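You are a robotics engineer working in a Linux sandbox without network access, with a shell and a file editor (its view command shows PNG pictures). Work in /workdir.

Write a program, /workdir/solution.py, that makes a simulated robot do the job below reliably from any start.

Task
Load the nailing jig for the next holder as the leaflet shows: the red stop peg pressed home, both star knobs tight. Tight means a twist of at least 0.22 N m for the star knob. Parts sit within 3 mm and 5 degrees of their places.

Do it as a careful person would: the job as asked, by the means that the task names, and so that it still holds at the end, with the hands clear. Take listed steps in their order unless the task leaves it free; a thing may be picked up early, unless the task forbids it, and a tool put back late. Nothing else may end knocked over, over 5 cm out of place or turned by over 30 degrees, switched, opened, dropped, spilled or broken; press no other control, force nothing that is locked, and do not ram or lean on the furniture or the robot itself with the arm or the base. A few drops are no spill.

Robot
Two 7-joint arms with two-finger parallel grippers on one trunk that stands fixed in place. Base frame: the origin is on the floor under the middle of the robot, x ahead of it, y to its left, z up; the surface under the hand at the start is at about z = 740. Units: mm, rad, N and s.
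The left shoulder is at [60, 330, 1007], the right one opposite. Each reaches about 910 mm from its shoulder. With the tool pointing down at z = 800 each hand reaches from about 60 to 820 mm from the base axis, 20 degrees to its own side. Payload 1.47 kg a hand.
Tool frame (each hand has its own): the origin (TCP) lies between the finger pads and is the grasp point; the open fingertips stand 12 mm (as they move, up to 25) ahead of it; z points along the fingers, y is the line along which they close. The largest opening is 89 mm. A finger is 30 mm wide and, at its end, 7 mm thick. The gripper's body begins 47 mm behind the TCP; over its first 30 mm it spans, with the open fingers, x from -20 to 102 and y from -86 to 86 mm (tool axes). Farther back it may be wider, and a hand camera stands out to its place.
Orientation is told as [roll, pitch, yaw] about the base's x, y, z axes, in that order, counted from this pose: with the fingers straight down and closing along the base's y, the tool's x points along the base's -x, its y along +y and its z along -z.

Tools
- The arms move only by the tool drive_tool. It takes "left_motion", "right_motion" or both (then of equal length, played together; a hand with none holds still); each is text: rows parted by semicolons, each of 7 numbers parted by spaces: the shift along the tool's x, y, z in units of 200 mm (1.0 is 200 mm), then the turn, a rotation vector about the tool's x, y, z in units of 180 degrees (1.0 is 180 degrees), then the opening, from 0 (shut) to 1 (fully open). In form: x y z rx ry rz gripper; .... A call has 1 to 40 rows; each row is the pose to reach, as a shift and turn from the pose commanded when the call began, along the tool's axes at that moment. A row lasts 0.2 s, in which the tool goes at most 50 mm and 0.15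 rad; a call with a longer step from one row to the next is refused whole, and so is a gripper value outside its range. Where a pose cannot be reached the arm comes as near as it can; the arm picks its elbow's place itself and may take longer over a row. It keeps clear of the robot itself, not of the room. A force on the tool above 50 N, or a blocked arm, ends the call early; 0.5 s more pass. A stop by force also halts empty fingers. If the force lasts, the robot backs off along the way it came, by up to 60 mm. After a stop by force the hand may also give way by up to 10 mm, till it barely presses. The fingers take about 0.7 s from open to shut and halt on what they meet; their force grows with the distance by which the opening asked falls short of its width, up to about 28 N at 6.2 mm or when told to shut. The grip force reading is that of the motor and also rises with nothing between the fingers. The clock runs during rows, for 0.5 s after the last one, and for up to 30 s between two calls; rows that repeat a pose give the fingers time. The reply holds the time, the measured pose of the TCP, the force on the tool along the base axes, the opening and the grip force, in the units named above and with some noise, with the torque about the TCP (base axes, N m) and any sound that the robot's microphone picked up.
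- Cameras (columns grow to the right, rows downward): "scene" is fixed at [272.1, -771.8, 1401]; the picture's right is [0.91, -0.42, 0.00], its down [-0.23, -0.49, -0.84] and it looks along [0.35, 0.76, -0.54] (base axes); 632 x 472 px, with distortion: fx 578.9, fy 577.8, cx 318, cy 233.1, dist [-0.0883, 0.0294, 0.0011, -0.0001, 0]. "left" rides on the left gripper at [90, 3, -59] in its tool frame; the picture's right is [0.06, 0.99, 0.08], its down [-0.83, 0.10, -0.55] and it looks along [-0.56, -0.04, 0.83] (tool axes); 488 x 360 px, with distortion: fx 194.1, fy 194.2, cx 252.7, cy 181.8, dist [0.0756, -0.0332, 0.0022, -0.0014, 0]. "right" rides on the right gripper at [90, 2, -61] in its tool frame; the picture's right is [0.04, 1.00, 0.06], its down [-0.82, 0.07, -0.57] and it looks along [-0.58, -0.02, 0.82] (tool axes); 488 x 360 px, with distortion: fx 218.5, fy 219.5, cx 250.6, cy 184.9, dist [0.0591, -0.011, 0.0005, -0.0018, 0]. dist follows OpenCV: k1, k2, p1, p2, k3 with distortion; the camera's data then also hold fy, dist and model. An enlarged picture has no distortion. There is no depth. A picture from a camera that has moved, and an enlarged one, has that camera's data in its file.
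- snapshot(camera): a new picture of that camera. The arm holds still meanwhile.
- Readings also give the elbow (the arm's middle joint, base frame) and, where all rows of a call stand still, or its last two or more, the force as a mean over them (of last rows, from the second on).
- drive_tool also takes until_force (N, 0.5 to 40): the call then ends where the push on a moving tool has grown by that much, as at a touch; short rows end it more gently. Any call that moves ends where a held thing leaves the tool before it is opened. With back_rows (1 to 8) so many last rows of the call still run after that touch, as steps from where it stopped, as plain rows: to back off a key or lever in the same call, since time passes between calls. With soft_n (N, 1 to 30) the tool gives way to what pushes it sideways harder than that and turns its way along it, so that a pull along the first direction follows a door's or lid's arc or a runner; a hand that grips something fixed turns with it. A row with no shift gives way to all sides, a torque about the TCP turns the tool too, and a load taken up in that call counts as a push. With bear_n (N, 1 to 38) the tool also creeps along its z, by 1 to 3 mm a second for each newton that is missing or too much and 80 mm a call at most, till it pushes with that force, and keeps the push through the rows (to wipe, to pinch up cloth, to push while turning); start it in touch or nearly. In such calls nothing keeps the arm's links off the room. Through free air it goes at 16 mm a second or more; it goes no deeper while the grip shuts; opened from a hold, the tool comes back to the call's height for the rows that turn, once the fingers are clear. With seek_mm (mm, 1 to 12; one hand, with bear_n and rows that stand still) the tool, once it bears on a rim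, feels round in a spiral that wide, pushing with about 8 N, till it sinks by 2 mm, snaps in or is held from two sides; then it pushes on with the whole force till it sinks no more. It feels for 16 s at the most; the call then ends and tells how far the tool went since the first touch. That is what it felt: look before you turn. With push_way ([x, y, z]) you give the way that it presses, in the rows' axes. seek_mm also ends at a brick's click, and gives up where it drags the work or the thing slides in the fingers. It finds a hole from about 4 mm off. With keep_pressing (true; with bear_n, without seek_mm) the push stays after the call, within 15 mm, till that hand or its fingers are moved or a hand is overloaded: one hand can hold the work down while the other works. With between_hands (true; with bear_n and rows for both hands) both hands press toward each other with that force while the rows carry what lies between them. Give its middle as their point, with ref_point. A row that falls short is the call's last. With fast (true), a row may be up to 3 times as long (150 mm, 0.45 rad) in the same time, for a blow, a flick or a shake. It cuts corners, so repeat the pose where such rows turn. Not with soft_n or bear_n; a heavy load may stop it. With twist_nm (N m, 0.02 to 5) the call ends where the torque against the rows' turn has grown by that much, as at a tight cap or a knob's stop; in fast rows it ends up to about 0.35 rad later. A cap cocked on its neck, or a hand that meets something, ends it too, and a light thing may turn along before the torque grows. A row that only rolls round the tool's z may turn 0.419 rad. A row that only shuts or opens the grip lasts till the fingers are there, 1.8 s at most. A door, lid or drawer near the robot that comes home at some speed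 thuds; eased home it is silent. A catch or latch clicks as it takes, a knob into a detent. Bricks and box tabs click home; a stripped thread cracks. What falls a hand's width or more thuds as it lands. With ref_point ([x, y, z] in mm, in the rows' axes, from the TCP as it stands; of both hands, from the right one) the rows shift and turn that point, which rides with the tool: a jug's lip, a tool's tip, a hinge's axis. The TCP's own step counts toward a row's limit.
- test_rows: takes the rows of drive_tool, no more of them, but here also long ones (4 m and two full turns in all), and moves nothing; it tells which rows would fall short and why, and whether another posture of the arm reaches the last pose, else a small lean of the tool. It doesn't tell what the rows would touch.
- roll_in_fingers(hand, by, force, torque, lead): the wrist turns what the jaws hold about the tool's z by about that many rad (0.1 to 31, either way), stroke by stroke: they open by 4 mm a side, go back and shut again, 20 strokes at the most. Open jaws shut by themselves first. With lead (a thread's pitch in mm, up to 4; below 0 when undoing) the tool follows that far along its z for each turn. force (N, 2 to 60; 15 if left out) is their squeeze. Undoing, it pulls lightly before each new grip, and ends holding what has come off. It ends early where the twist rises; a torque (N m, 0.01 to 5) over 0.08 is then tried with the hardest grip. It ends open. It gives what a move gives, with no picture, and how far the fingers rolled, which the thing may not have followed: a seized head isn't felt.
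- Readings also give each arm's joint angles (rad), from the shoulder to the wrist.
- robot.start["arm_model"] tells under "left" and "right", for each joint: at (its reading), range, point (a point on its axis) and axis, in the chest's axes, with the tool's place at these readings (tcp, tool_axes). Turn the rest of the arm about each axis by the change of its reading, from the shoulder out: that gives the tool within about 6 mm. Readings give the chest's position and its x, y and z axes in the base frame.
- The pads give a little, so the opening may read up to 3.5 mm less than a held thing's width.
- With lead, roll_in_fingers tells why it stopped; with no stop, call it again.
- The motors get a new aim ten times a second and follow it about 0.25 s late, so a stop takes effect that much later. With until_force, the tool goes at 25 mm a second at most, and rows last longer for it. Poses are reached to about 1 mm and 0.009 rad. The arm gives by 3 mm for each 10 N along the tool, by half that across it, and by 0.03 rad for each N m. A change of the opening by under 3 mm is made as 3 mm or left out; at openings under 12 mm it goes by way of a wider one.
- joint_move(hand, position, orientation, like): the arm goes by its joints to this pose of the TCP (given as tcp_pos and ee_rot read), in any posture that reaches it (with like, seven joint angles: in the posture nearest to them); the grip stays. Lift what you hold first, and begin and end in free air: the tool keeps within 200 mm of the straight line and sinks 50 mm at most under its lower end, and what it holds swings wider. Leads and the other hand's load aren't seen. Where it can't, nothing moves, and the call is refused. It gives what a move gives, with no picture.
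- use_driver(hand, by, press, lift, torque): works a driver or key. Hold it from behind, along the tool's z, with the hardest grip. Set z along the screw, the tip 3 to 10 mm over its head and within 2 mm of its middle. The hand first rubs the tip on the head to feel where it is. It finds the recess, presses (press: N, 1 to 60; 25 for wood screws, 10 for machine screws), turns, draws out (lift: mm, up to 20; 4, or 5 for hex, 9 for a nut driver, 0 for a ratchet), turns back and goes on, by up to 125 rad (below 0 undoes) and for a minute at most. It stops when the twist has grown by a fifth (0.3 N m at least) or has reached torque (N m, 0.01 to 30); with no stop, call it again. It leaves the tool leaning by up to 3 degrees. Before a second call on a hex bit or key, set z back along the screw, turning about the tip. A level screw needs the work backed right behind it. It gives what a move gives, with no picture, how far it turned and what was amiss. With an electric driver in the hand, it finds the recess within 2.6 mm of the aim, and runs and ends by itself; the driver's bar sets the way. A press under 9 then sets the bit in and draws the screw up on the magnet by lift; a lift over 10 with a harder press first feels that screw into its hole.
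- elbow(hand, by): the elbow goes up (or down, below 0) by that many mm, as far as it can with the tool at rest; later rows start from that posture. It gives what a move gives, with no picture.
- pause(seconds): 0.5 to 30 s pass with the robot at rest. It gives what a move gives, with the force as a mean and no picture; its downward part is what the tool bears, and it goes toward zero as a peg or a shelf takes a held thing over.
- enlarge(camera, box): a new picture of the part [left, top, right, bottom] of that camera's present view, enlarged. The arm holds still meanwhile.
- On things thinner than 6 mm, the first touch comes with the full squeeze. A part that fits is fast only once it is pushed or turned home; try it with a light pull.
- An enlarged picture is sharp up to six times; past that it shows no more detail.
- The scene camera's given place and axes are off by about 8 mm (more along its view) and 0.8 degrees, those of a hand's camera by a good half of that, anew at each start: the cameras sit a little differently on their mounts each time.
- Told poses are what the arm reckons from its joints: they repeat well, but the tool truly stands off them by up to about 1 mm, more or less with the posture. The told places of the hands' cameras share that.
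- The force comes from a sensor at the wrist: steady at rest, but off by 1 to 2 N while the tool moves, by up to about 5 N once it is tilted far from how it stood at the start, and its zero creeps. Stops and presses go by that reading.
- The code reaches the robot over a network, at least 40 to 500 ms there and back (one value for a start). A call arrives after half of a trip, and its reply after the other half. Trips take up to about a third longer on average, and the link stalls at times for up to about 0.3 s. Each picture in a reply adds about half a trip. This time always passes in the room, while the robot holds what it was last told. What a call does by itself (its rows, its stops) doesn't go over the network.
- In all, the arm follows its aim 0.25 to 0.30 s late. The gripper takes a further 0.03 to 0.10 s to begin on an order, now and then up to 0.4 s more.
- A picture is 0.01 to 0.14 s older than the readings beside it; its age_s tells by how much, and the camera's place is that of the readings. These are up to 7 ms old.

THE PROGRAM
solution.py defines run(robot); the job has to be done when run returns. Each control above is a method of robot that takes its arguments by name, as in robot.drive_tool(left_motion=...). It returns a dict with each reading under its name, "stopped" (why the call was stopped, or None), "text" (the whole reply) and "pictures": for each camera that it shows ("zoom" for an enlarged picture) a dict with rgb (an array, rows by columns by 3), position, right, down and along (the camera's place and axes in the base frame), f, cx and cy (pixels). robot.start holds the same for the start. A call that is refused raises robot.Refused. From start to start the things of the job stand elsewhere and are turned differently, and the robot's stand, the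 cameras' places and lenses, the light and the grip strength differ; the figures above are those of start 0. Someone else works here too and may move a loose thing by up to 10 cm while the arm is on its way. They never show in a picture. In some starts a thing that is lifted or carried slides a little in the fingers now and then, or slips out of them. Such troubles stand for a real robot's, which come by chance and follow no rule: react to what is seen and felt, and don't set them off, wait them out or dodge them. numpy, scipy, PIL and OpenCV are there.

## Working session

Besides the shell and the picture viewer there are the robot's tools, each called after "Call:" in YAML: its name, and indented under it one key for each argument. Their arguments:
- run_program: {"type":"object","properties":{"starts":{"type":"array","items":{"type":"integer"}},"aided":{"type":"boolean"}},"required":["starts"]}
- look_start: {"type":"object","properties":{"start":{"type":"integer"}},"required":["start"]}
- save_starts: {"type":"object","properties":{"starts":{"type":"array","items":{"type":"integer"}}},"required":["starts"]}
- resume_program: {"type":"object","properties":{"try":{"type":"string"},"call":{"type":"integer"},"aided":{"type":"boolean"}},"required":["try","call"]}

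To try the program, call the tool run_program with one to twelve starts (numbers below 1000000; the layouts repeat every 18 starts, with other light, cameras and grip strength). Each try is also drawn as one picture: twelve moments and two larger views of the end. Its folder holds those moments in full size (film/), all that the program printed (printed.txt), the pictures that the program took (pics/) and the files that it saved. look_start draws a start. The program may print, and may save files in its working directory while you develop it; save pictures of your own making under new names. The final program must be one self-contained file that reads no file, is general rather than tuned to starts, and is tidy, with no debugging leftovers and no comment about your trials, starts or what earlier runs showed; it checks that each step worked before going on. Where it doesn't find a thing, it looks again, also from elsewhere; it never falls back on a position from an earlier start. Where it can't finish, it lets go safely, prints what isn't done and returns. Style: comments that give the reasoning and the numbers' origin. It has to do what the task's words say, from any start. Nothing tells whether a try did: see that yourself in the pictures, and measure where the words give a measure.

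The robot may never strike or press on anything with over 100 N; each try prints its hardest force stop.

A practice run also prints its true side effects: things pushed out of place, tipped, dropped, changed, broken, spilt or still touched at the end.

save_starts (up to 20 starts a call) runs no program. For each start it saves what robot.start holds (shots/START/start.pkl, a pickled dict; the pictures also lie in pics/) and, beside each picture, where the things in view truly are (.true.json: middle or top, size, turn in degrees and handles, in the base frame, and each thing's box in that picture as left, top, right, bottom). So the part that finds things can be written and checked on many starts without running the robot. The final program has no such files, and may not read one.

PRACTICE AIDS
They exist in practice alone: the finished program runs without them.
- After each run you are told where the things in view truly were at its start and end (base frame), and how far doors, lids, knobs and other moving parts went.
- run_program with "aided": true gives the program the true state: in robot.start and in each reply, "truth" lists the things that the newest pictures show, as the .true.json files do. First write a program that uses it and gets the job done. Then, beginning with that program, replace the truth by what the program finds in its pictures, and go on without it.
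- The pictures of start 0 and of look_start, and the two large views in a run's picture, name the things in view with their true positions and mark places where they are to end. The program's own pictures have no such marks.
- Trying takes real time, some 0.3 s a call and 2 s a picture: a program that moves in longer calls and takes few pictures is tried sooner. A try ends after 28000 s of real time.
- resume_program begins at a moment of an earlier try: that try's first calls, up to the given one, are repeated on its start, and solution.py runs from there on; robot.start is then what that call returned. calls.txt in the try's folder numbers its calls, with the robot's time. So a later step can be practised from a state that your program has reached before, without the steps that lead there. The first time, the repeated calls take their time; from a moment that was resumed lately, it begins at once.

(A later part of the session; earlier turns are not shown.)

```bash
cd /workdir/dev; wc -l src/*.py dbg.py; cat src/p6_bench.py
```

```text
   200 src/p1_geo.py
   169 src/p2_shapes.py
   390 src/p3_vision.py
   200 src/p4_arm.py
   286 src/p5_plan.py
   282 src/p6_bench.py
   418 src/p7_job.py
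   143 dbg.py
  2088 total


# --------------------------------------------------------------------------
# Moving about the table, and finding what is on it
# --------------------------------------------------------------------------
SEEN = 0.35     # support for a thing that is there is 0.5 to 0.9, for chance edges up to 0.3


class Bench:
    """The two arms and what they know of the things on the table."""

    def __init__(self, robot):
        readings = dict(robot.start)
        self.arms = self.left, self.right = [Arm(robot, readings, side) for side in ("left", "right")]
        self.jig = None
        self.seated = {}                   # name: the body in that seat
        self.loose = []                    # parts that lie about, and the rack and the peg's block
        self.missed = {}                   # kind: the body as it was last known
        self.failures = 0                  # in the step at hand

    @property
    def scale(self):
        return self.jig.scale

    @property
    def table(self):
        return self.jig.pose[2, 3] - PLATE_THICK * self.scale

    def body(self, kind, pose):
        return Body(SHAPES[kind], pose, self.scale)

    def lying(self, kind):
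        return [body for body in self.loose if body.kind == kind]

    def things(self, but=None):
        """All that is known to stand on the table."""
        return [body for body in (self.jig, *self.seated.values(), *self.loose) if body not in (None, but)]

    def room(self, but=None):
        """What the hands must keep off. The leaflet's stand leans back behind the jig; the board
        taken for it is nearer and steeper."""
        foot = self.jig.pose @ shift(0, 118, -PLATE_THICK * self.scale)
        leaflet = apply(foot @ turn(EX, -18), SHAPES["leaflet"].surface(3.0))
        return Obstacles(np.concatenate([leaflet] + [thing.surface(1.5) for thing in self.things(but)]),
                         [shift(0, 0, self.table), self.left.wall])

    def on_jig(self, body):
        return np.all(np.abs(apply(inv(self.jig.pose), body.surface(4.0))[:, :2]) < (100, 70), axis=1).any()

    # ---- moving ----
    def other(self, arm):
        return self.arms[arm is self.left]

    def headroom(self, arm, tool):
        """By how much the hand and its load pass over all things at this pose. Until the table is
        measured it is taken 20 mm higher than the task tells."""
        return apply(tool, arm.bulk())[:, 2].min() - (self.table if self.jig else 760.0) - OVER_ALL

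    def aloft(self, arm, tool, extra=0.0):
        """The pose raised over all things, and drawn in to the shoulder if it is out of reach there."""
        tool = raised(tool, max(0.0, extra - self.headroom(arm, tool)))
        # Near the ends of the wrist's turn there is no plain posture, yet the arm may stand there.
        for roll in (0, 40):
            pose = arm.drawn_in(tool @ turn(EZ, roll), 120)
            if pose is not None:
                return pose @ turn(EZ, -roll)
        raise Trouble("a pose is out of the %s arm's reach" % arm.side)

    def travel(self, arm, goal):
        """Up, and over to above the goal; higher if the hand would dip as its joints swing, and
        further from the wall if it would come within 25 mm of it."""
        start, extra, aside = arm.aim, 0.0, 0.0
        for _ in range(4):
            up, over = (self.aloft(arm, shift(*aside * arm.wall[:3, 2]) @ pose, extra) for pose in (start, goal))
            if aside or up[2, 3] > arm.aim[2, 3] + 2:
                arm.go(up)
            joints = arm.posture(over)
            if joints is None:
                break
            path = [arm.chain(q)[0] for q in np.linspace(arm.read("joint angles"), joints, 12)]
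            dip = -min(self.headroom(arm, tool) for tool in path)
            near = 25 - min(apply(inv(arm.wall) @ tool, arm.bulk())[:, 2].min() for tool in path)
            if dip < 10 and near < 0:
                break
            extra, aside = extra + max(dip, 0), aside + (near > 0) * (near + 10)
        if differ(arm.tool, over, 2, 1):
            arm.swing(over)
        if aside:
            arm.go(self.aloft(arm, goal), until_force=8)

    def park(self, arm):
        """Out of the other arm's way, with the camera turned to the jig."""
        goal = pointing_down(450, 250 * arm.sign, 1070, -45 * arm.sign) @ turn(EY, -28)
        if differ(arm.tool, goal, 10, 5):
            self.travel(arm, goal)

    def visit(self, arm, goal):
        self.park(self.other(arm))
        self.travel(arm, goal)

    # ---- looking ----
    def pictures(self, arm, points=None, margin=5.0, count=1):
        boxes = [[0, 0, *arm.lens["rgb"].shape[1::-1]]] if points is None else arm.boxes(points, margin, count)
        return [View(arm, self.arms, arm.call("enlarge", camera=arm.side, box=box)["pictures"]["zoom"])
                for box in boxes]

    def look(self, arm, bodies, margin, count):
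        """Enlarged pictures of all that shows of these bodies."""
        outlook = Outlook(arm, self.arms)
        points = np.concatenate([outlook.visible(body, self.things(), 3.0)[1] for body in bodies])
        return self.pictures(arm, apply(outlook.camera, points) if len(points) else None, margin, count)

    def survey(self, arm):
        """From here the camera sees the arm's half of the table and the jig; after a failure, from
        another side."""
        x, y, yaw = [(500, 200, 0), (540, 120, 20), (480, 270, -25)][self.failures % 3]
        self.visit(arm, pointing_down(x, y * arm.sign, 1060, yaw * arm.sign))

    def calibrate(self, arm):
        """Find the jig, and with it and the fingers the camera's true place on the hand."""
        self.jig, arm.fix = None, np.eye(4)
        self.survey(arm)
        own = [self.pictures(arm, apply(arm.tool, [0, s * 47, 5]), 22)[0] for s in (-1, 1)]
        fingers = own[1].fingers = own[0].fingers
        moves = arm.mount @ grid((15, 15, 24), (1, 1, 3)) @ inv(arm.mount)
        choose(own, fingers, scan(own, fingers, moves, cell=1.2), spread(3, 0.5), (), (2.5, 1.5, 1.0, 0.7))
        arm.fix = inv(arm.mount) @ inv(fingers.pose) @ arm.mount
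        fingers.pose = np.eye(4)
        views = self.pictures(arm) + own
        # Its plate lies on the table, at about z = 740, and its pins are on the side away from the robot.
        found = [(score, Body(SHAPES["jig"], pose, scale)) for scale in (0.93, 0.97, 1.01)
                 for score, pose in search(views[0], Body(SHAPES["jig"], shift(0, 0, 740 + PLATE_THICK), scale),
                                           np.arange(-120, -59, 2.0), (540, -180), (780, 180), 1)]
        jig = max(found, key=FIRST)[1]
        free = {jig: spread(10, [0.2, 0.2, 2])}
        fit(views, free, reaches=(6, 4, 3, 2), calibrate=True, spacing=2.5)
        # Seen from three sides, the mount's errors differ from those of the jig's place. One view
        # left its height and scale open by some 15 mm.
        for yaw in (0, 135, 270):
            arm.swing(pointing_down(590, 10 * arm.sign, 970, yaw * arm.sign))
            views = self.look(arm, [jig], 10, 1) + views
            fit(views, free, reaches=(16, 12, 9, 6, 4, 2.5, 1.5, 0.8), calibrate=True, spacing=2.5)
        if support(views[:3], jig) < 0.5:
            raise Trouble("the jig is not to be seen")
        self.jig = jig
        # It is screwed to the table, whose left end, 480 mm from it, stands at the wall.
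        self.left.wall = self.right.wall = jig.pose @ shift(-490) @ turn(EY, 90)
        return views

    def sight(self, arm, body, count=2, moves=None, aside=()):
        """Look closely at a body and put its pose right; gives how well it is borne out."""
        views, others = [*self.look(arm, [body], 9 if moves is None else 20, count), *aside], self.things(body)
        moves = grid(2.4 * body.play[:3], 1.2) if moves is None else moves
        return choose(views, body, [body.pose] + scan(views, body, moves, others), body.play, others)

    def size_up(self, way, body, free_side, moves=None):
        """The same for a part that the hand is about to take. A slat that is to go between the fingers
        shows edge on, which hides how far off it is; so the hand first looks from a step aside."""
        arm, here = way.arm, way.arm.aim
        if way.grip.width > 2 * SLAT_THICK:
            return self.sight(arm, body, 2, moves)
        arm.go(self.aloft(arm, here @ shift(0, np.copysign(80, here[:3, 1] @ free_side))), until_force=8)
        aside = self.look(arm, [body], 20, 1)
        arm.go(here)
        score = self.sight(arm, body, 2, moves, aside)
        body.play = spread([2, 0.5, 2], [2, 1, 0.3])
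        return score

    def gauge(self, arm, body, moves, uncertain, also=()):
        """The same for a part in or over the jig, and for the jig as this arm reckons it from here.

        The parked hand looks on from the side; the jig in its picture tells how far the two arms
        disagree.
        """
        views = self.look(arm, [body], 10, 2) + self.look(arm, [self.jig], 6, 1)
        aside = self.look(self.other(arm), [body, self.jig], 8, 1)
        before, seen, hiding = self.jig.pose, self.body("jig", self.jig.pose), [body, *self.things(self.jig)]
        fit(views, {self.jig: spread(1.5, [0.2, 0.2, 0.4])}, hiding)
        for part in self.seated.values():
            part.pose = self.jig.pose @ inv(before) @ part.pose
        fit(aside, {seen: spread(3, 0.3)}, hiding, (6, 4, 2.5, 1.5, 1.0))
        if support(aside, seen, hiding) > SEEN:
            aside[0].told, aside[0].stand = self.jig.pose @ inv(seen.pose) @ aside[0].told, views[0].stand
            views += aside
        others = self.things(body)
        return choose(views, body, [body.pose, *also, *scan(views, body, moves, others)], uncertain, others)

    # ---- finding ----
    def find_resting(self, arm, kind, count):
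        """Find things of a kind that stand as they should on this arm's side, until count are known."""
        self.survey(arm)
        wide, known, found = self.pictures(arm), self.things(), []
        yaws = {"peg": [0.0], "knob": range(0, 60, 6), "rack": range(-180, 0, 4)}
        rest = self.body(kind, shift(0, 0, self.table + BLOCK_TOP * self.scale * (kind == "peg")))
        low, high = sorted([-120 * arm.sign, 460 * arm.sign])
        for score, pose in search(wide[0], rest, yaws.get(kind, range(-180, 180, 4)),
                                  (370, low), (830, high), 12, known):
            body = self.body(kind, pose)
            body.play = gliding(body, EZ, 2.5, 3)
            found.append((score + choose(wide, body, [pose], body.play, known, (4, 2.5, 1.5)), body))
        for _, body in sorted(found, key=FIRST, reverse=True)[:count + 3]:
            alike = self.lying(kind)
            if (len(alike) < count and all(np.linalg.norm((body.pose - other.pose)[:2, 3]) > 25 for other in alike)
                    and self.sight(arm, body, 1) > SEEN + 0.1):
                self.loose.append(body)
                if kind == "peg":
                    self.find_block(arm, body)

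    def find_block(self, arm, peg):
        """The peg stands in the middle of a block; find how that is turned."""
        self.loose = [body for body in self.loose if body.kind != "block"]
        block = self.body("block", shift(*peg.pose[:2, 3], self.table))
        block.play = gliding(block, EZ, 2, 4)
        self.sight(arm, block, 1, np.concatenate([grid((3, 3, 0), 1.5) @ turn(EZ, yaw) for yaw in range(0, 90, 3)]))
        self.loose.append(block)

    def find_racked(self, arm):
        """Find the rack, and which slat stands in which slot, and which way round."""
        before, self.loose = self.loose, [body for body in self.loose if not body.racked]
        self.find_resting(arm, "rack", 1)
        if not self.lying("rack"):
            self.loose = before
            return
        rack, = self.lying("rack")
        rack.racked = True
        views = self.pictures(arm, apply(rack.pose, [(x, y, z) for x, y in oblong(90, 60) for z in (0, 90)]), 5, 2)
        for slot in (-1, 0, 1):
            results = []
            for (kind, half, taper), flip in product([("side", SIDE_HALF, SIDE_TAPER), ("face", FACE_HALF, TAPER)],
                                                     (0, 180)):
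                pose = shift(0, slot * SLOT_PITCH, SLOT_FLOOR + half) @ turn(EZ, flip) @ turn(EY, taper)
                slat = self.body(kind, rack.pose @ scaled(pose @ UPRIGHT, self.scale))
                # In its slot a slat can slide lengthwise and lean a little.
                poses = [slat.pose @ shift(x) for x in (0, -3, 3)]
                results.append((choose(views, slat, poses, spread([2, 0.7, 0.7], [2, 0.5, 0.3]),
                                       self.things(), (2, 1.2, 0.8)), slat))
            score, slat = max(results, key=FIRST)
            if score > SEEN and all(differ(slat.pose, other.pose, 15, 360) for other in self.lying(slat.kind)):
                slat.racked = True
                self.loose.append(slat)

    def scour(self, kind, spot):
        """Find a part that lies anyhow, on anything, within some 120 mm of a spot: it is where the
        pictures show depth that neither the table nor a known thing explains."""
        arm = self.left if spot[1] > 0 else self.right
        stand = np.clip(spot, (400, -430), (760, arm.wall[1, 3] - 220))      # within reach
        x, y = stand - arm.shoulder[:2]
        tool = pointing_down(*stand, self.table + 210, np.degrees(np.arctan2(y, x)) + 30 * arm.sign)
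        tool = self.aloft(arm, tool @ shift(-20)) @ shift(35)
        self.visit(arm, tool)
        views = []
        for x, y in ((0, 0), (-30, 0), (0, 30), (30, 0), (0, -30)):
            arm.go(tool @ shift(x, y))
            views += self.pictures(arm, [*spot, self.table + 30], 125)
        points = relief(views, self.table + np.arange(-12.0, 150.0))
        x, y, _ = apply(inv(self.jig.pose), points).T
        leaflet = (np.abs(x) < 245) & (y > 103)
        points = points[(points[:, 2] > self.table + 3.5) & (self.room().tree.query(points)[0] > 4) & ~leaflet]
        body, others = self.body(kind, np.eye(4)), self.things()
        body.stray = True
        for clump in clumps(points, np.ptp(body.shape.corners(), axis=0).max() / 2, 3):
            poses = matches(clump, body, self.table, 8)
            if (poses and choose(views[:3], body, poses, spread(3, 3), others, (4, 3, 2, 1.2)) > SEEN - 0.1
                    and self.sight(arm, body) > SEEN + 0.1):
                # As a slat topples, its top edge goes farthest.
                top = body.pose[:3, 3] - apply(self.missed.get(kind, body).pose, -80 * EY)
                body.pose = max(body.pose @ TURNS[kind], key=lambda pose: pose[:3, 1] @ top)
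                self.loose.append(body)
                return

    def stock(self, kind, count, thorough=True):
        """Look, from one place after another, until so many loose parts of this kind are known."""
        last = self.missed.get(kind, self.jig)
        arms = self.arms if kind in ("side", "face", "peg") else self.arms[::-1]
        usual = [partial(self.find_racked, arm) if kind in ("side", "face")
                 else partial(self.find_resting, arm, kind, count) for arm in arms]
        spots = sorted([last.pose[:2, 3], *product((470, 600, 730), range(-375, 376, 150))],
                       key=lambda spot: np.linalg.norm(spot - last.pose[:2, 3]))
        anyhow = [partial(self.scour, kind, spot) for spot in spots if thorough]
        for look in anyhow[:3] + usual + anyhow[3:] if last.stray else usual + anyhow:
            if len(self.lying(kind)) < count:
                look()
```

```bash
cd /workdir/dev; cat src/p7_job.py
```

```text
# --------------------------------------------------------------------------
# The job
# --------------------------------------------------------------------------
class Job(Bench):
    def __init__(self, robot):
        super().__init__(robot)
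        self.begun = False
        self.fastened = []                 # names of parts, once for each time that they proved fast
        self.homes = {}                    # kind: the pose from which one was last taken
        self.shaken = False                # something has fallen or jammed since the jig was examined
        self.chance = np.random.default_rng(0)

    def seat(self, part):
        return self.jig.pose @ scaled(part.seat, self.scale)

    def ways(self, part, body=None):
        return Ways(self.arms, part, self.jig, self.room(body), self.table,
                    lambda: self.chance.random() * self.failures)

    def waiting(self, kind):
        return [part for part in PARTS if part.kind == kind and part.name not in self.seated]

    def begin(self):
        """Find all things first: each one is also in the way of the hands."""
        views = self.calibrate(self.left) + self.calibrate(self.right)
        fit(views, {self.jig: spread(3, [0.1, 0.1, 1])}, reaches=(4, 2.5, 1.5, 1, 0.8),
            calibrate=True, spacing=2.5)
        for kind in ("core", "guide", "knob", "side", "peg"):
            self.stock(kind, len(self.waiting(kind)), thorough=False)
        self.begun = True

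    def forget(self, body, stray=False):
        """A body is not where it was thought to be."""
        body.stray = body.stray or stray
        self.loose = [other for other in self.loose if other is not body]
        self.seated = {name: other for name, other in self.seated.items() if other is not body}
        self.fastened = [name for name in self.fastened if name in self.seated]
        self.missed[body.kind] = body

    # ---- taking ----
    def take(self, way, body):
        """Look once more from just behind the grip, go in by touch and shut the fingers."""
        arm, grip = way.arm, way.grip
        if not arm.go(back(body.pose @ grip.tool, 35), until_force=5):
            raise Trouble("the hand met something")
        if self.sight(arm, body) < SEEN or tilt_of(body.pose @ grip.tool) > tilt_of(arm.tool) + 15:
            raise Trouble("it is no longer where it was")
        arm.go(back(body.pose @ grip.tool, 30), 10, until_force=5)
        arm.feel(body.pose @ grip.tool, 5, 2.5)
        if (inv(body.pose @ grip.tool) @ arm.tool)[2, 3] < -3:
            raise Trouble("the fingers met something")
        arm.open_to(0)
        # The pads give: the opening may read 3.5 mm less than the width.
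        if not max(grip.width - 4.5, 4) < arm.opening < grip.width + 3:
            arm.open_to(way.opening)
            raise Trouble("the fingers missed it")
        pose = inv(arm.tool) @ body.pose
        pose[1, 3] -= (pose @ grip.tool)[1, 3]         # the pads centre it
        arm.load, arm.grip = Body(body.shape, pose, self.scale, arm), grip

    def pick(self, way, body):
        arm = way.arm
        self.park(self.other(arm))
        self.travel(arm, back(body.pose @ way.grip.tool, 35))
        arm.open_to(way.opening)
        self.forget(body)                              # should this fail, it is looked for anew
        if self.size_up(way, body, -EX) < SEEN or tilt_of(body.pose @ way.grip.tool) > STEEPEST + 5:
            raise Trouble("it is no longer where it was")
        self.take(way, body)
        if not body.stray:
            self.homes[body.kind] = body.pose
        if not arm.go(raised(arm.aim, 40), 15, until_force=35):
            self.release(arm, way.opening)
            raise Trouble("it is stuck")
        return arm

    def fetch(self, part):
        """Find a part of this kind and pick it up; gives the arm that holds it."""
        self.stock(part.kind, len(self.waiting(part.kind)))
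        bodies = list(filter(self.on_jig, self.lying(part.kind))) or self.lying(part.kind)
        if not bodies:
            raise Trouble("it is not to be found")
        choices = [(self.ways(part, body), body) for body in bodies]
        for plan in (Ways.straight, Ways.roundabout):
            # One that has fallen goes first, as it may lie on the other.
            options = [(not body.stray, *plan(ways, body.pose), body) for ways, body in choices]
            for *_, way, body in sorted(options, key=itemgetter(0, 1)):
                if way:
                    return self.pick(way, body)
        push = choices[0][0].shoving(bodies[0])
        self.forget(bodies[0], stray=bool(push))
        if push:
            self.shove(*push)
        raise Trouble("no hand can get at it as it lies")

    def shove(self, arm, start, end):
        self.visit(arm, raised(start, 25))
        arm.open_to(0)
        if arm.go(raised(start, 25), until_force=4):
            if arm.feel(start, 2):
                arm.go(raised(arm.aim, 2))
            arm.feel(end @ inv(start) @ arm.aim, 4, 2.5)
        arm.go(raised(arm.aim, 60), 15)

    def slides(self, arm):
        """How the load may have slid between the pads, out to their very tips, and swung; held by
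        tapered edges, also turned."""
        pads, shifts = shift(0, 0, tip_ahead(arm.opening) - 7), shift(0, 0, 9) @ grid((13.5, 0, 16.5), 1.5)
        moves = [shifts @ pads @ turn(EY, pitch) @ turn(EZ, roll) @ inv(pads)
                 for pitch in range(-18, 19, 2) for roll in (range(-4, 5, 2) if arm.opening > 42 else [0])]
        return inv(arm.load.pose) @ np.concatenate(moves) @ arm.load.pose

    def hand_over(self, giver, way):
        taker, meeting = way.arm, way.pose @ giver.grip.tool
        self.visit(giver, meeting)
        giver.go(meeting)
        body = self.body(giver.load.kind, giver.tool @ giver.load.pose)
        taker.open_to(way.opening)
        taker.swing(back(way.pose @ way.grip.tool, 110))
        if self.size_up(way, body, 3 * giver.tool[:3, 2] - EX + EZ, self.slides(giver)) < SEEN:
            raise Trouble("the other hand does not see it")
        if differ(inv(giver.tool) @ body.pose, inv(giver.grip.tool), 9, 7):
            giver.load.pose = inv(giver.tool) @ body.pose
            giver.grip = giver.true_grip()
            raise Trouble("it has slid too far for the grip that the other hand meant to take")
        self.take(way, body)
        self.release(giver, giver.opening + 14)
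        giver.go(back(giver.aim, 70), 20)
        return taker

    # ---- putting ----
    def measure(self, arm):
        """How the load sits in the fingers."""
        if self.gauge(arm, arm.load, self.slides(arm), gliding(arm.load, EY, 2, 2)) < SEEN:
            raise Trouble("it is not in the fingers as it was")

    def lower(self, part, way, ways):
        """Bring the load over its seat and down until it touches; if that is too soon, up again
        and down a little to one side."""
        def goal():
            return self.jig.pose @ seat @ inv(arm.load.pose)
        arm, seat = way.arm, inv(self.jig.pose) @ way.pose
        self.visit(arm, way.pose @ way.grip.tool)
        self.measure(arm)
        over = arm.drawn_in(raised(goal(), ways.rise + 6), 40)
        if over is None or not ways.room.let_by(arm, way.pose @ inv(arm.load.pose), arm.opening + 4, (0.6, 2)):
            arm.grip = arm.true_grip()
            raise Trouble("it has slid too far to be seated in the way that was meant")
        if np.linalg.norm((arm.aim - goal())[:2, 3]) > 4:
            arm.go(over, 15, until_force=part.force)
        # The guide's holes have play enough for its edge to catch on a pin: it slants away from them.
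        slant = shift(*-1.2 * self.jig.pose[:3, 1] * (part.kind == "guide"))
        for x, y in ((0, 0), (0, 0), (1.2, 0), (-1.2, 0), (0, 1.2), (0, -1.2)):
            arm.go(raised(goal(), part.hover), 10, until_force=part.force)
            self.measure(arm)
            arm.go(shift(x, y, part.hover) @ goal(), 10, until_force=part.force)
            arm.feel(shift(x, y, -3) @ slant @ goal(), part.force)
            if (arm.tool - goal())[2, 3] < part.short and (part.kind != "knob" or self.engage(arm)):
                return
            arm.go(raised(arm.aim, 6), 10)
        self.shaken = True
        raise Trouble("it does not go into its seat")

    def release(self, arm, opening):
        body = self.body(arm.load.kind, arm.tool @ arm.load.pose)
        arm.load = None
        arm.open_to(opening)
        arm.go(back(arm.aim, 40), 10)
        return body

    def resting_places(self, arm, room):
        """Where such a part stood before; else clear spots of the table, with the hand above it."""
        load = arm.load
        if load.kind in self.homes:
            yield from self.homes.pop(load.kind) @ np.array(TURNS[load.kind])
        up = max(np.r_[np.eye(3), -np.eye(3)], key=lambda axis: -axis @ load.pose[2, :3])
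        rest = inv(frame(np.roll(up, 1), np.cross(up, np.roll(up, 1)), up, [0, 0, 0]))
        points = load.shape.surface(4.0) * self.scale
        height = self.table - apply(rest, points)[:, 2].min()
        for x, y, yaw in product(range(490, 700, 40), range(300, -300, -40), range(0, 360, 90)):
            pose = shift(x, y * arm.sign, height) @ turn(EZ, yaw) @ rest
            if room.miss(apply(raised(pose, 30), points), 30):
                yield pose

    def put_down(self, arm):
        """Set the load down by touch, outside the jig. It may settle, so it is then looked for anew."""
        ways, arm.grip = self.ways(self.waiting(arm.load.kind)[0]), arm.true_grip()
        places = (ways.access(arm, arm.grip, pose) for pose in self.resting_places(arm, ways.room))
        way = next(filter(None, places), None)
        if way is None:
            raise Trouble("there is no room to put it down")
        goal = way.pose @ arm.grip.tool
        self.visit(arm, goal)
        if arm.go(raised(goal, 40), until_force=4):
            arm.feel(raised(goal, -10), 4)
        self.forget(self.release(arm, way.opening), stray=True)

    def examine(self, arm, part):
        """Look at a part in the jig: its shift (mm) and turn (degrees) from its seat, or None."""
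        body = self.seated[part.name]
        before = body.pose
        if self.gauge(arm, body, grid((6, 6, 6), 1.2), spread(2, 2), [self.seat(part)]) < SEEN:
            body.pose = before
            return None
        off = inv(self.seat(part)) @ body.pose
        turned = min(np.linalg.norm(six_of(off @ alike)[3:]) for alike in TURNS[part.kind])
        return off[:3, 3], angle(off[:3, 2], EZ) if part.kind in ("peg", "knob") else np.degrees(turned)

    def confirm(self, arm, part):
        """A part that is not in its seat counts as loose again. The task allows 3 mm and 5 degrees;
        the pictures are good to about 0.7 mm and 0.5 degrees. A peg stands proud until it is pressed;
        a guide that is not flat would squeeze the face slat aside."""
        body, most = self.seated[part.name], 1.3 if part.kind == "guide" else 3.5
        for _ in range(2):
            found = self.examine(arm, part)
            if found and np.linalg.norm(found[0][:2 if part.kind == "peg" else 3]) < 2.3 and found[1] < most:
                return
            self.visit(arm, self.over_jig(arm))
        self.forget(body, stray=True)
        if found:
            self.loose.append(body)
        raise Trouble("the %s is not in its seat" % part.name)

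    def over_jig(self, arm):
        return pointing_down(*self.jig.pose[:2, 3] - (20, 0), self.table + 200, 10 * arm.sign)

    def review(self):
        """See that a mishap has not shifted the parts that no others hold down."""
        self.shaken = False
        self.visit(self.right, self.over_jig(self.right))
        for part in reversed(PARTS):
            if part.name in self.seated and part.kind not in ("peg", "knob"):
                self.confirm(self.right, part)
                if part.kind in ("face", "guide"):
                    break

    def clear_jig(self, but):
        """Take off the jig what has fallen on it and is not yet due."""
        for body in [body for body in self.loose if body.stray and body.kind != but and self.on_jig(body)]:
            way = self.ways(self.waiting(body.kind)[0], body).roundabout(body.pose)[1]
            if way:
                self.put_down(self.pick(way, body))

    def load(self, part):
        arm = next((arm for arm in self.arms if arm.load), None)
        if arm and arm.load.kind != part.kind:
            arm = self.put_down(arm)
        if arm is None:
            if self.shaken:
                self.stock(part.kind, len(self.waiting(part.kind)))
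                self.review()
            self.clear_jig(part.kind)
            arm = self.fetch(part)
        ways = self.ways(part)
        way = ways.placing(arm, arm.grip)
        if way is None:
            way = ways.passing(arm, arm.grip)[1]
            if way is None:
                self.put_down(arm)
                raise Trouble("as it was held it could not be seated")
            arm = self.hand_over(arm, way)
            way = ways.placing(arm, arm.grip)
        self.lower(part, way, ways)
        self.seated[part.name] = self.release(arm, way.opening)
        if part.kind != "knob":                        # that one was tried with a pull
            self.confirm(arm, part)

    # ---- fastening ----
    def upright_over(self, body, place, width, yaws):
        """The easier arm, and its tool pose with the fingertips at this place on the body."""
        options = [(arm, back(place @ turn(EZ, yaw) @ DOWN, tip_ahead(width)))
                   for arm in self.arms for yaw in yaws]
        room = self.room(body)
        for arm, tool in sorted(options, key=lambda option: strain(*option)):
            if arm.posture(raised(tool, 40)) is not None and room.let_by(arm, tool, width + 14):
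                return arm, tool
        raise Trouble("no hand can get at it")

    def press(self, part):
        """Press the peg home with the shut fingers; gripped, it would slide up between them."""
        top = raised(self.seat(part), PEG_TOP * self.scale)
        arm, tool = self.upright_over(self.seated[part.name], top, 0, range(0, 360, 15))
        self.visit(arm, raised(tool, 35))
        arm.open_to(0)
        arm.go(raised(tool, 14), 10, until_force=3)
        touched = arm.feel(raised(tool, -5), 3)
        # The arm gives way under the push, sideways too, which would cock the peg in its hole.
        # So the push grows in steps, and each one takes back the drift and yields to the side force
        # of the last. Push fits take up to 35 N; the robot stops at 50 N.
        rest, start, moved, snapped = arm.rest_force(), arm.tool, np.zeros(3), False
        for _ in range(25 if touched else 0):
            push, drift = arm.read("ft_force") - rest, (arm.tool - start) @ (0, 0, tip_ahead(0), 1)
            firm = push[2] > 25 if snapped else push[2] > 40 and np.linalg.norm(push[:2]) < 3
            if firm or (arm.tool - tool)[2, 3] < -5:
                break
            step = np.r_[0.2 * push[:2] - 0.8 * drift[:2], -np.clip(0.5 * (43 - push[2]), 0, 3.5)]
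            reply = arm.drive([shift(*step) @ arm.aim] * 3)
            moved += step
            snapped = snapped or "snap" in reply["text"]
            if reply["stopped"]:
                break
        arm.go(shift(*-moved) @ arm.aim, 8)
        arm.go(raised(tool, 40))
        arm.open_to(60)
        found = self.examine(arm, part)
        # Unpressed it stands 5 mm proud. Where the pictures don't show it, the sound has to do.
        if not (found[0][2] < 1.5 + snapped if found else snapped):
            self.confirm(arm, part)
            raise Trouble("it has not gone home")
        self.fastened.append(part.name)

    def engage(self, arm):
        """Start the knob on its stud under a light push, and try it with a light pull: the fingers
        must not open before the thread holds it."""
        start, knob = arm.aim, arm.aim @ arm.load.pose
        free = 165 + arm.sign * np.degrees(arm.read("joint angles")[6])      # what the wrist can still turn
        path = [knob @ turn(EZ, -yaw) @ inv(arm.load.pose) for yaw in np.arange(0, min(free, 300), 8)]
        arm.drive(path, bear_n=5)
        low = arm.tool
        arm.feel(raised(arm.aim, 9), 9, 1.0)
        if (arm.tool - low)[2, 3] < 3.5:
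            arm.go(low, 5)
            return True
        arm.drive([raised(pose, 9) for pose in path[::-1] + [start]], until_force=9)
        return False

    def tighten(self, part):
        """Turn a knob until the wrist feels the twist, and see that it is down on the guide."""
        knob, width = self.seated[part.name], 35.5 * self.scale
        place = shift(*self.seat(part)[:2, 3], knob.pose[2, 3] + 4) @ turn(EZ, yaw_of(knob.pose))
        arm, tool = self.upright_over(knob, place, width, range(0, 360, 60))
        self.visit(arm, raised(tool, 20))
        arm.open_to(width + 14)
        arm.go(raised(tool, 20), 10, until_force=4)
        arm.feel(tool, 4)
        arm.open_to(0)
        gripped, firm, rolled = abs(arm.opening - width) < 4, False, 0.0
        # It takes about six turns, of which one call makes three. The twist asked for is well over
        # the 0.22 N m of the task, as the wrist feels it only to some 0.05 N m.
        for _ in range(5 if gripped else 0):
            reply = arm.call("roll_in_fingers", hand=arm.side, by=25.0, torque=0.33, lead=1.5 * self.scale)
            arm.aim = arm.tool
            firm, rolled = "torque asked for" in reply["text"], rolled + reply["fingers rolled"]
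            if firm:
                break
        arm.open_to(width + 14)
        arm.go(raised(arm.aim, 40), 10)
        found = self.examine(arm, part)
        if not gripped and not found:
            self.forget(knob, stray=True)
        # Half a radian may be the fingers settling on the lobes. More than that may have drawn the
        # guide down from under the other knob, whose second try then counts no longer.
        if rolled > 0.6:
            self.fastened = list(dict.fromkeys(self.fastened))
        if not firm or (found and found[0][2] > 3):
            raise Trouble("it is not tight on the guide")
        self.fastened.append(part.name)

    # ---- the whole ----
    def steps(self):
        """What is still to do, in the leaflet's order: (name, action)."""
        if not self.begun:
            yield "find the jig", self.begin
        for part in PARTS:
            if part.name not in self.seated:
                yield "seat the " + part.name, partial(self.load, part)
            if part.kind == "peg" and part.name not in self.fastened:
                yield "press the stop peg home", partial(self.press, part)
            if part.kind == "knob" and part.name not in self.fastened:
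                yield "tighten the " + part.name, partial(self.tighten, part)
        for part in PARTS:
            if part.kind == "knob" and self.fastened.count(part.name) < 2:
                yield "try the %s again" % part.name, partial(self.tighten, part)

    def recover(self, let_go):
        """Note what has fallen, back empty hands off, and if asked put down what is held."""
        self.left.call("pause", seconds=1.5)           # emptied fingers shut, what fell comes to rest
        for arm in self.arms:
            arm.aim = arm.tool
            if arm.load and arm.opening < 3:
                self.forget(self.body(arm.load.kind, arm.tool @ arm.load.pose), stray=True)
                arm.load, self.shaken = None, True
            if not arm.load and self.headroom(arm, arm.tool) < 100:
                arm.go(back(arm.aim, 50), 15, until_force=10)
        for arm in self.arms:
            if arm.load and let_go:
                self.put_down(arm)

    def attempt(self, name, action):
        try:
            action()
            return True
        except (Trouble, self.left.robot.Refused) as trouble:
            print("Could not %s: %s." % (name, trouble))
            return False

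    def run(self):
        """A step gets eight tries in a row; a part that fails twice as it is held is taken anew."""
        for _ in range(45):
            step = next(self.steps(), None)
            if step is None or self.failures == 8:
                break
            self.failures = 0 if self.attempt(*step) else self.failures + 1
            if self.failures:
                self.attempt("get clear", partial(self.recover, self.failures % 2 == 0))
        for arm in self.arms:
            if arm.load:
                self.attempt("let go", partial(self.put_down, arm))
        for arm in self.arms:
            self.attempt("take the %s hand away" % arm.side, partial(self.park, arm))
        undone = [name for name, _ in self.steps()]
        print("Not done: %s." % "; ".join(undone) if undone else "The jig is loaded.")


def run(robot):
    Job(robot).run()
```

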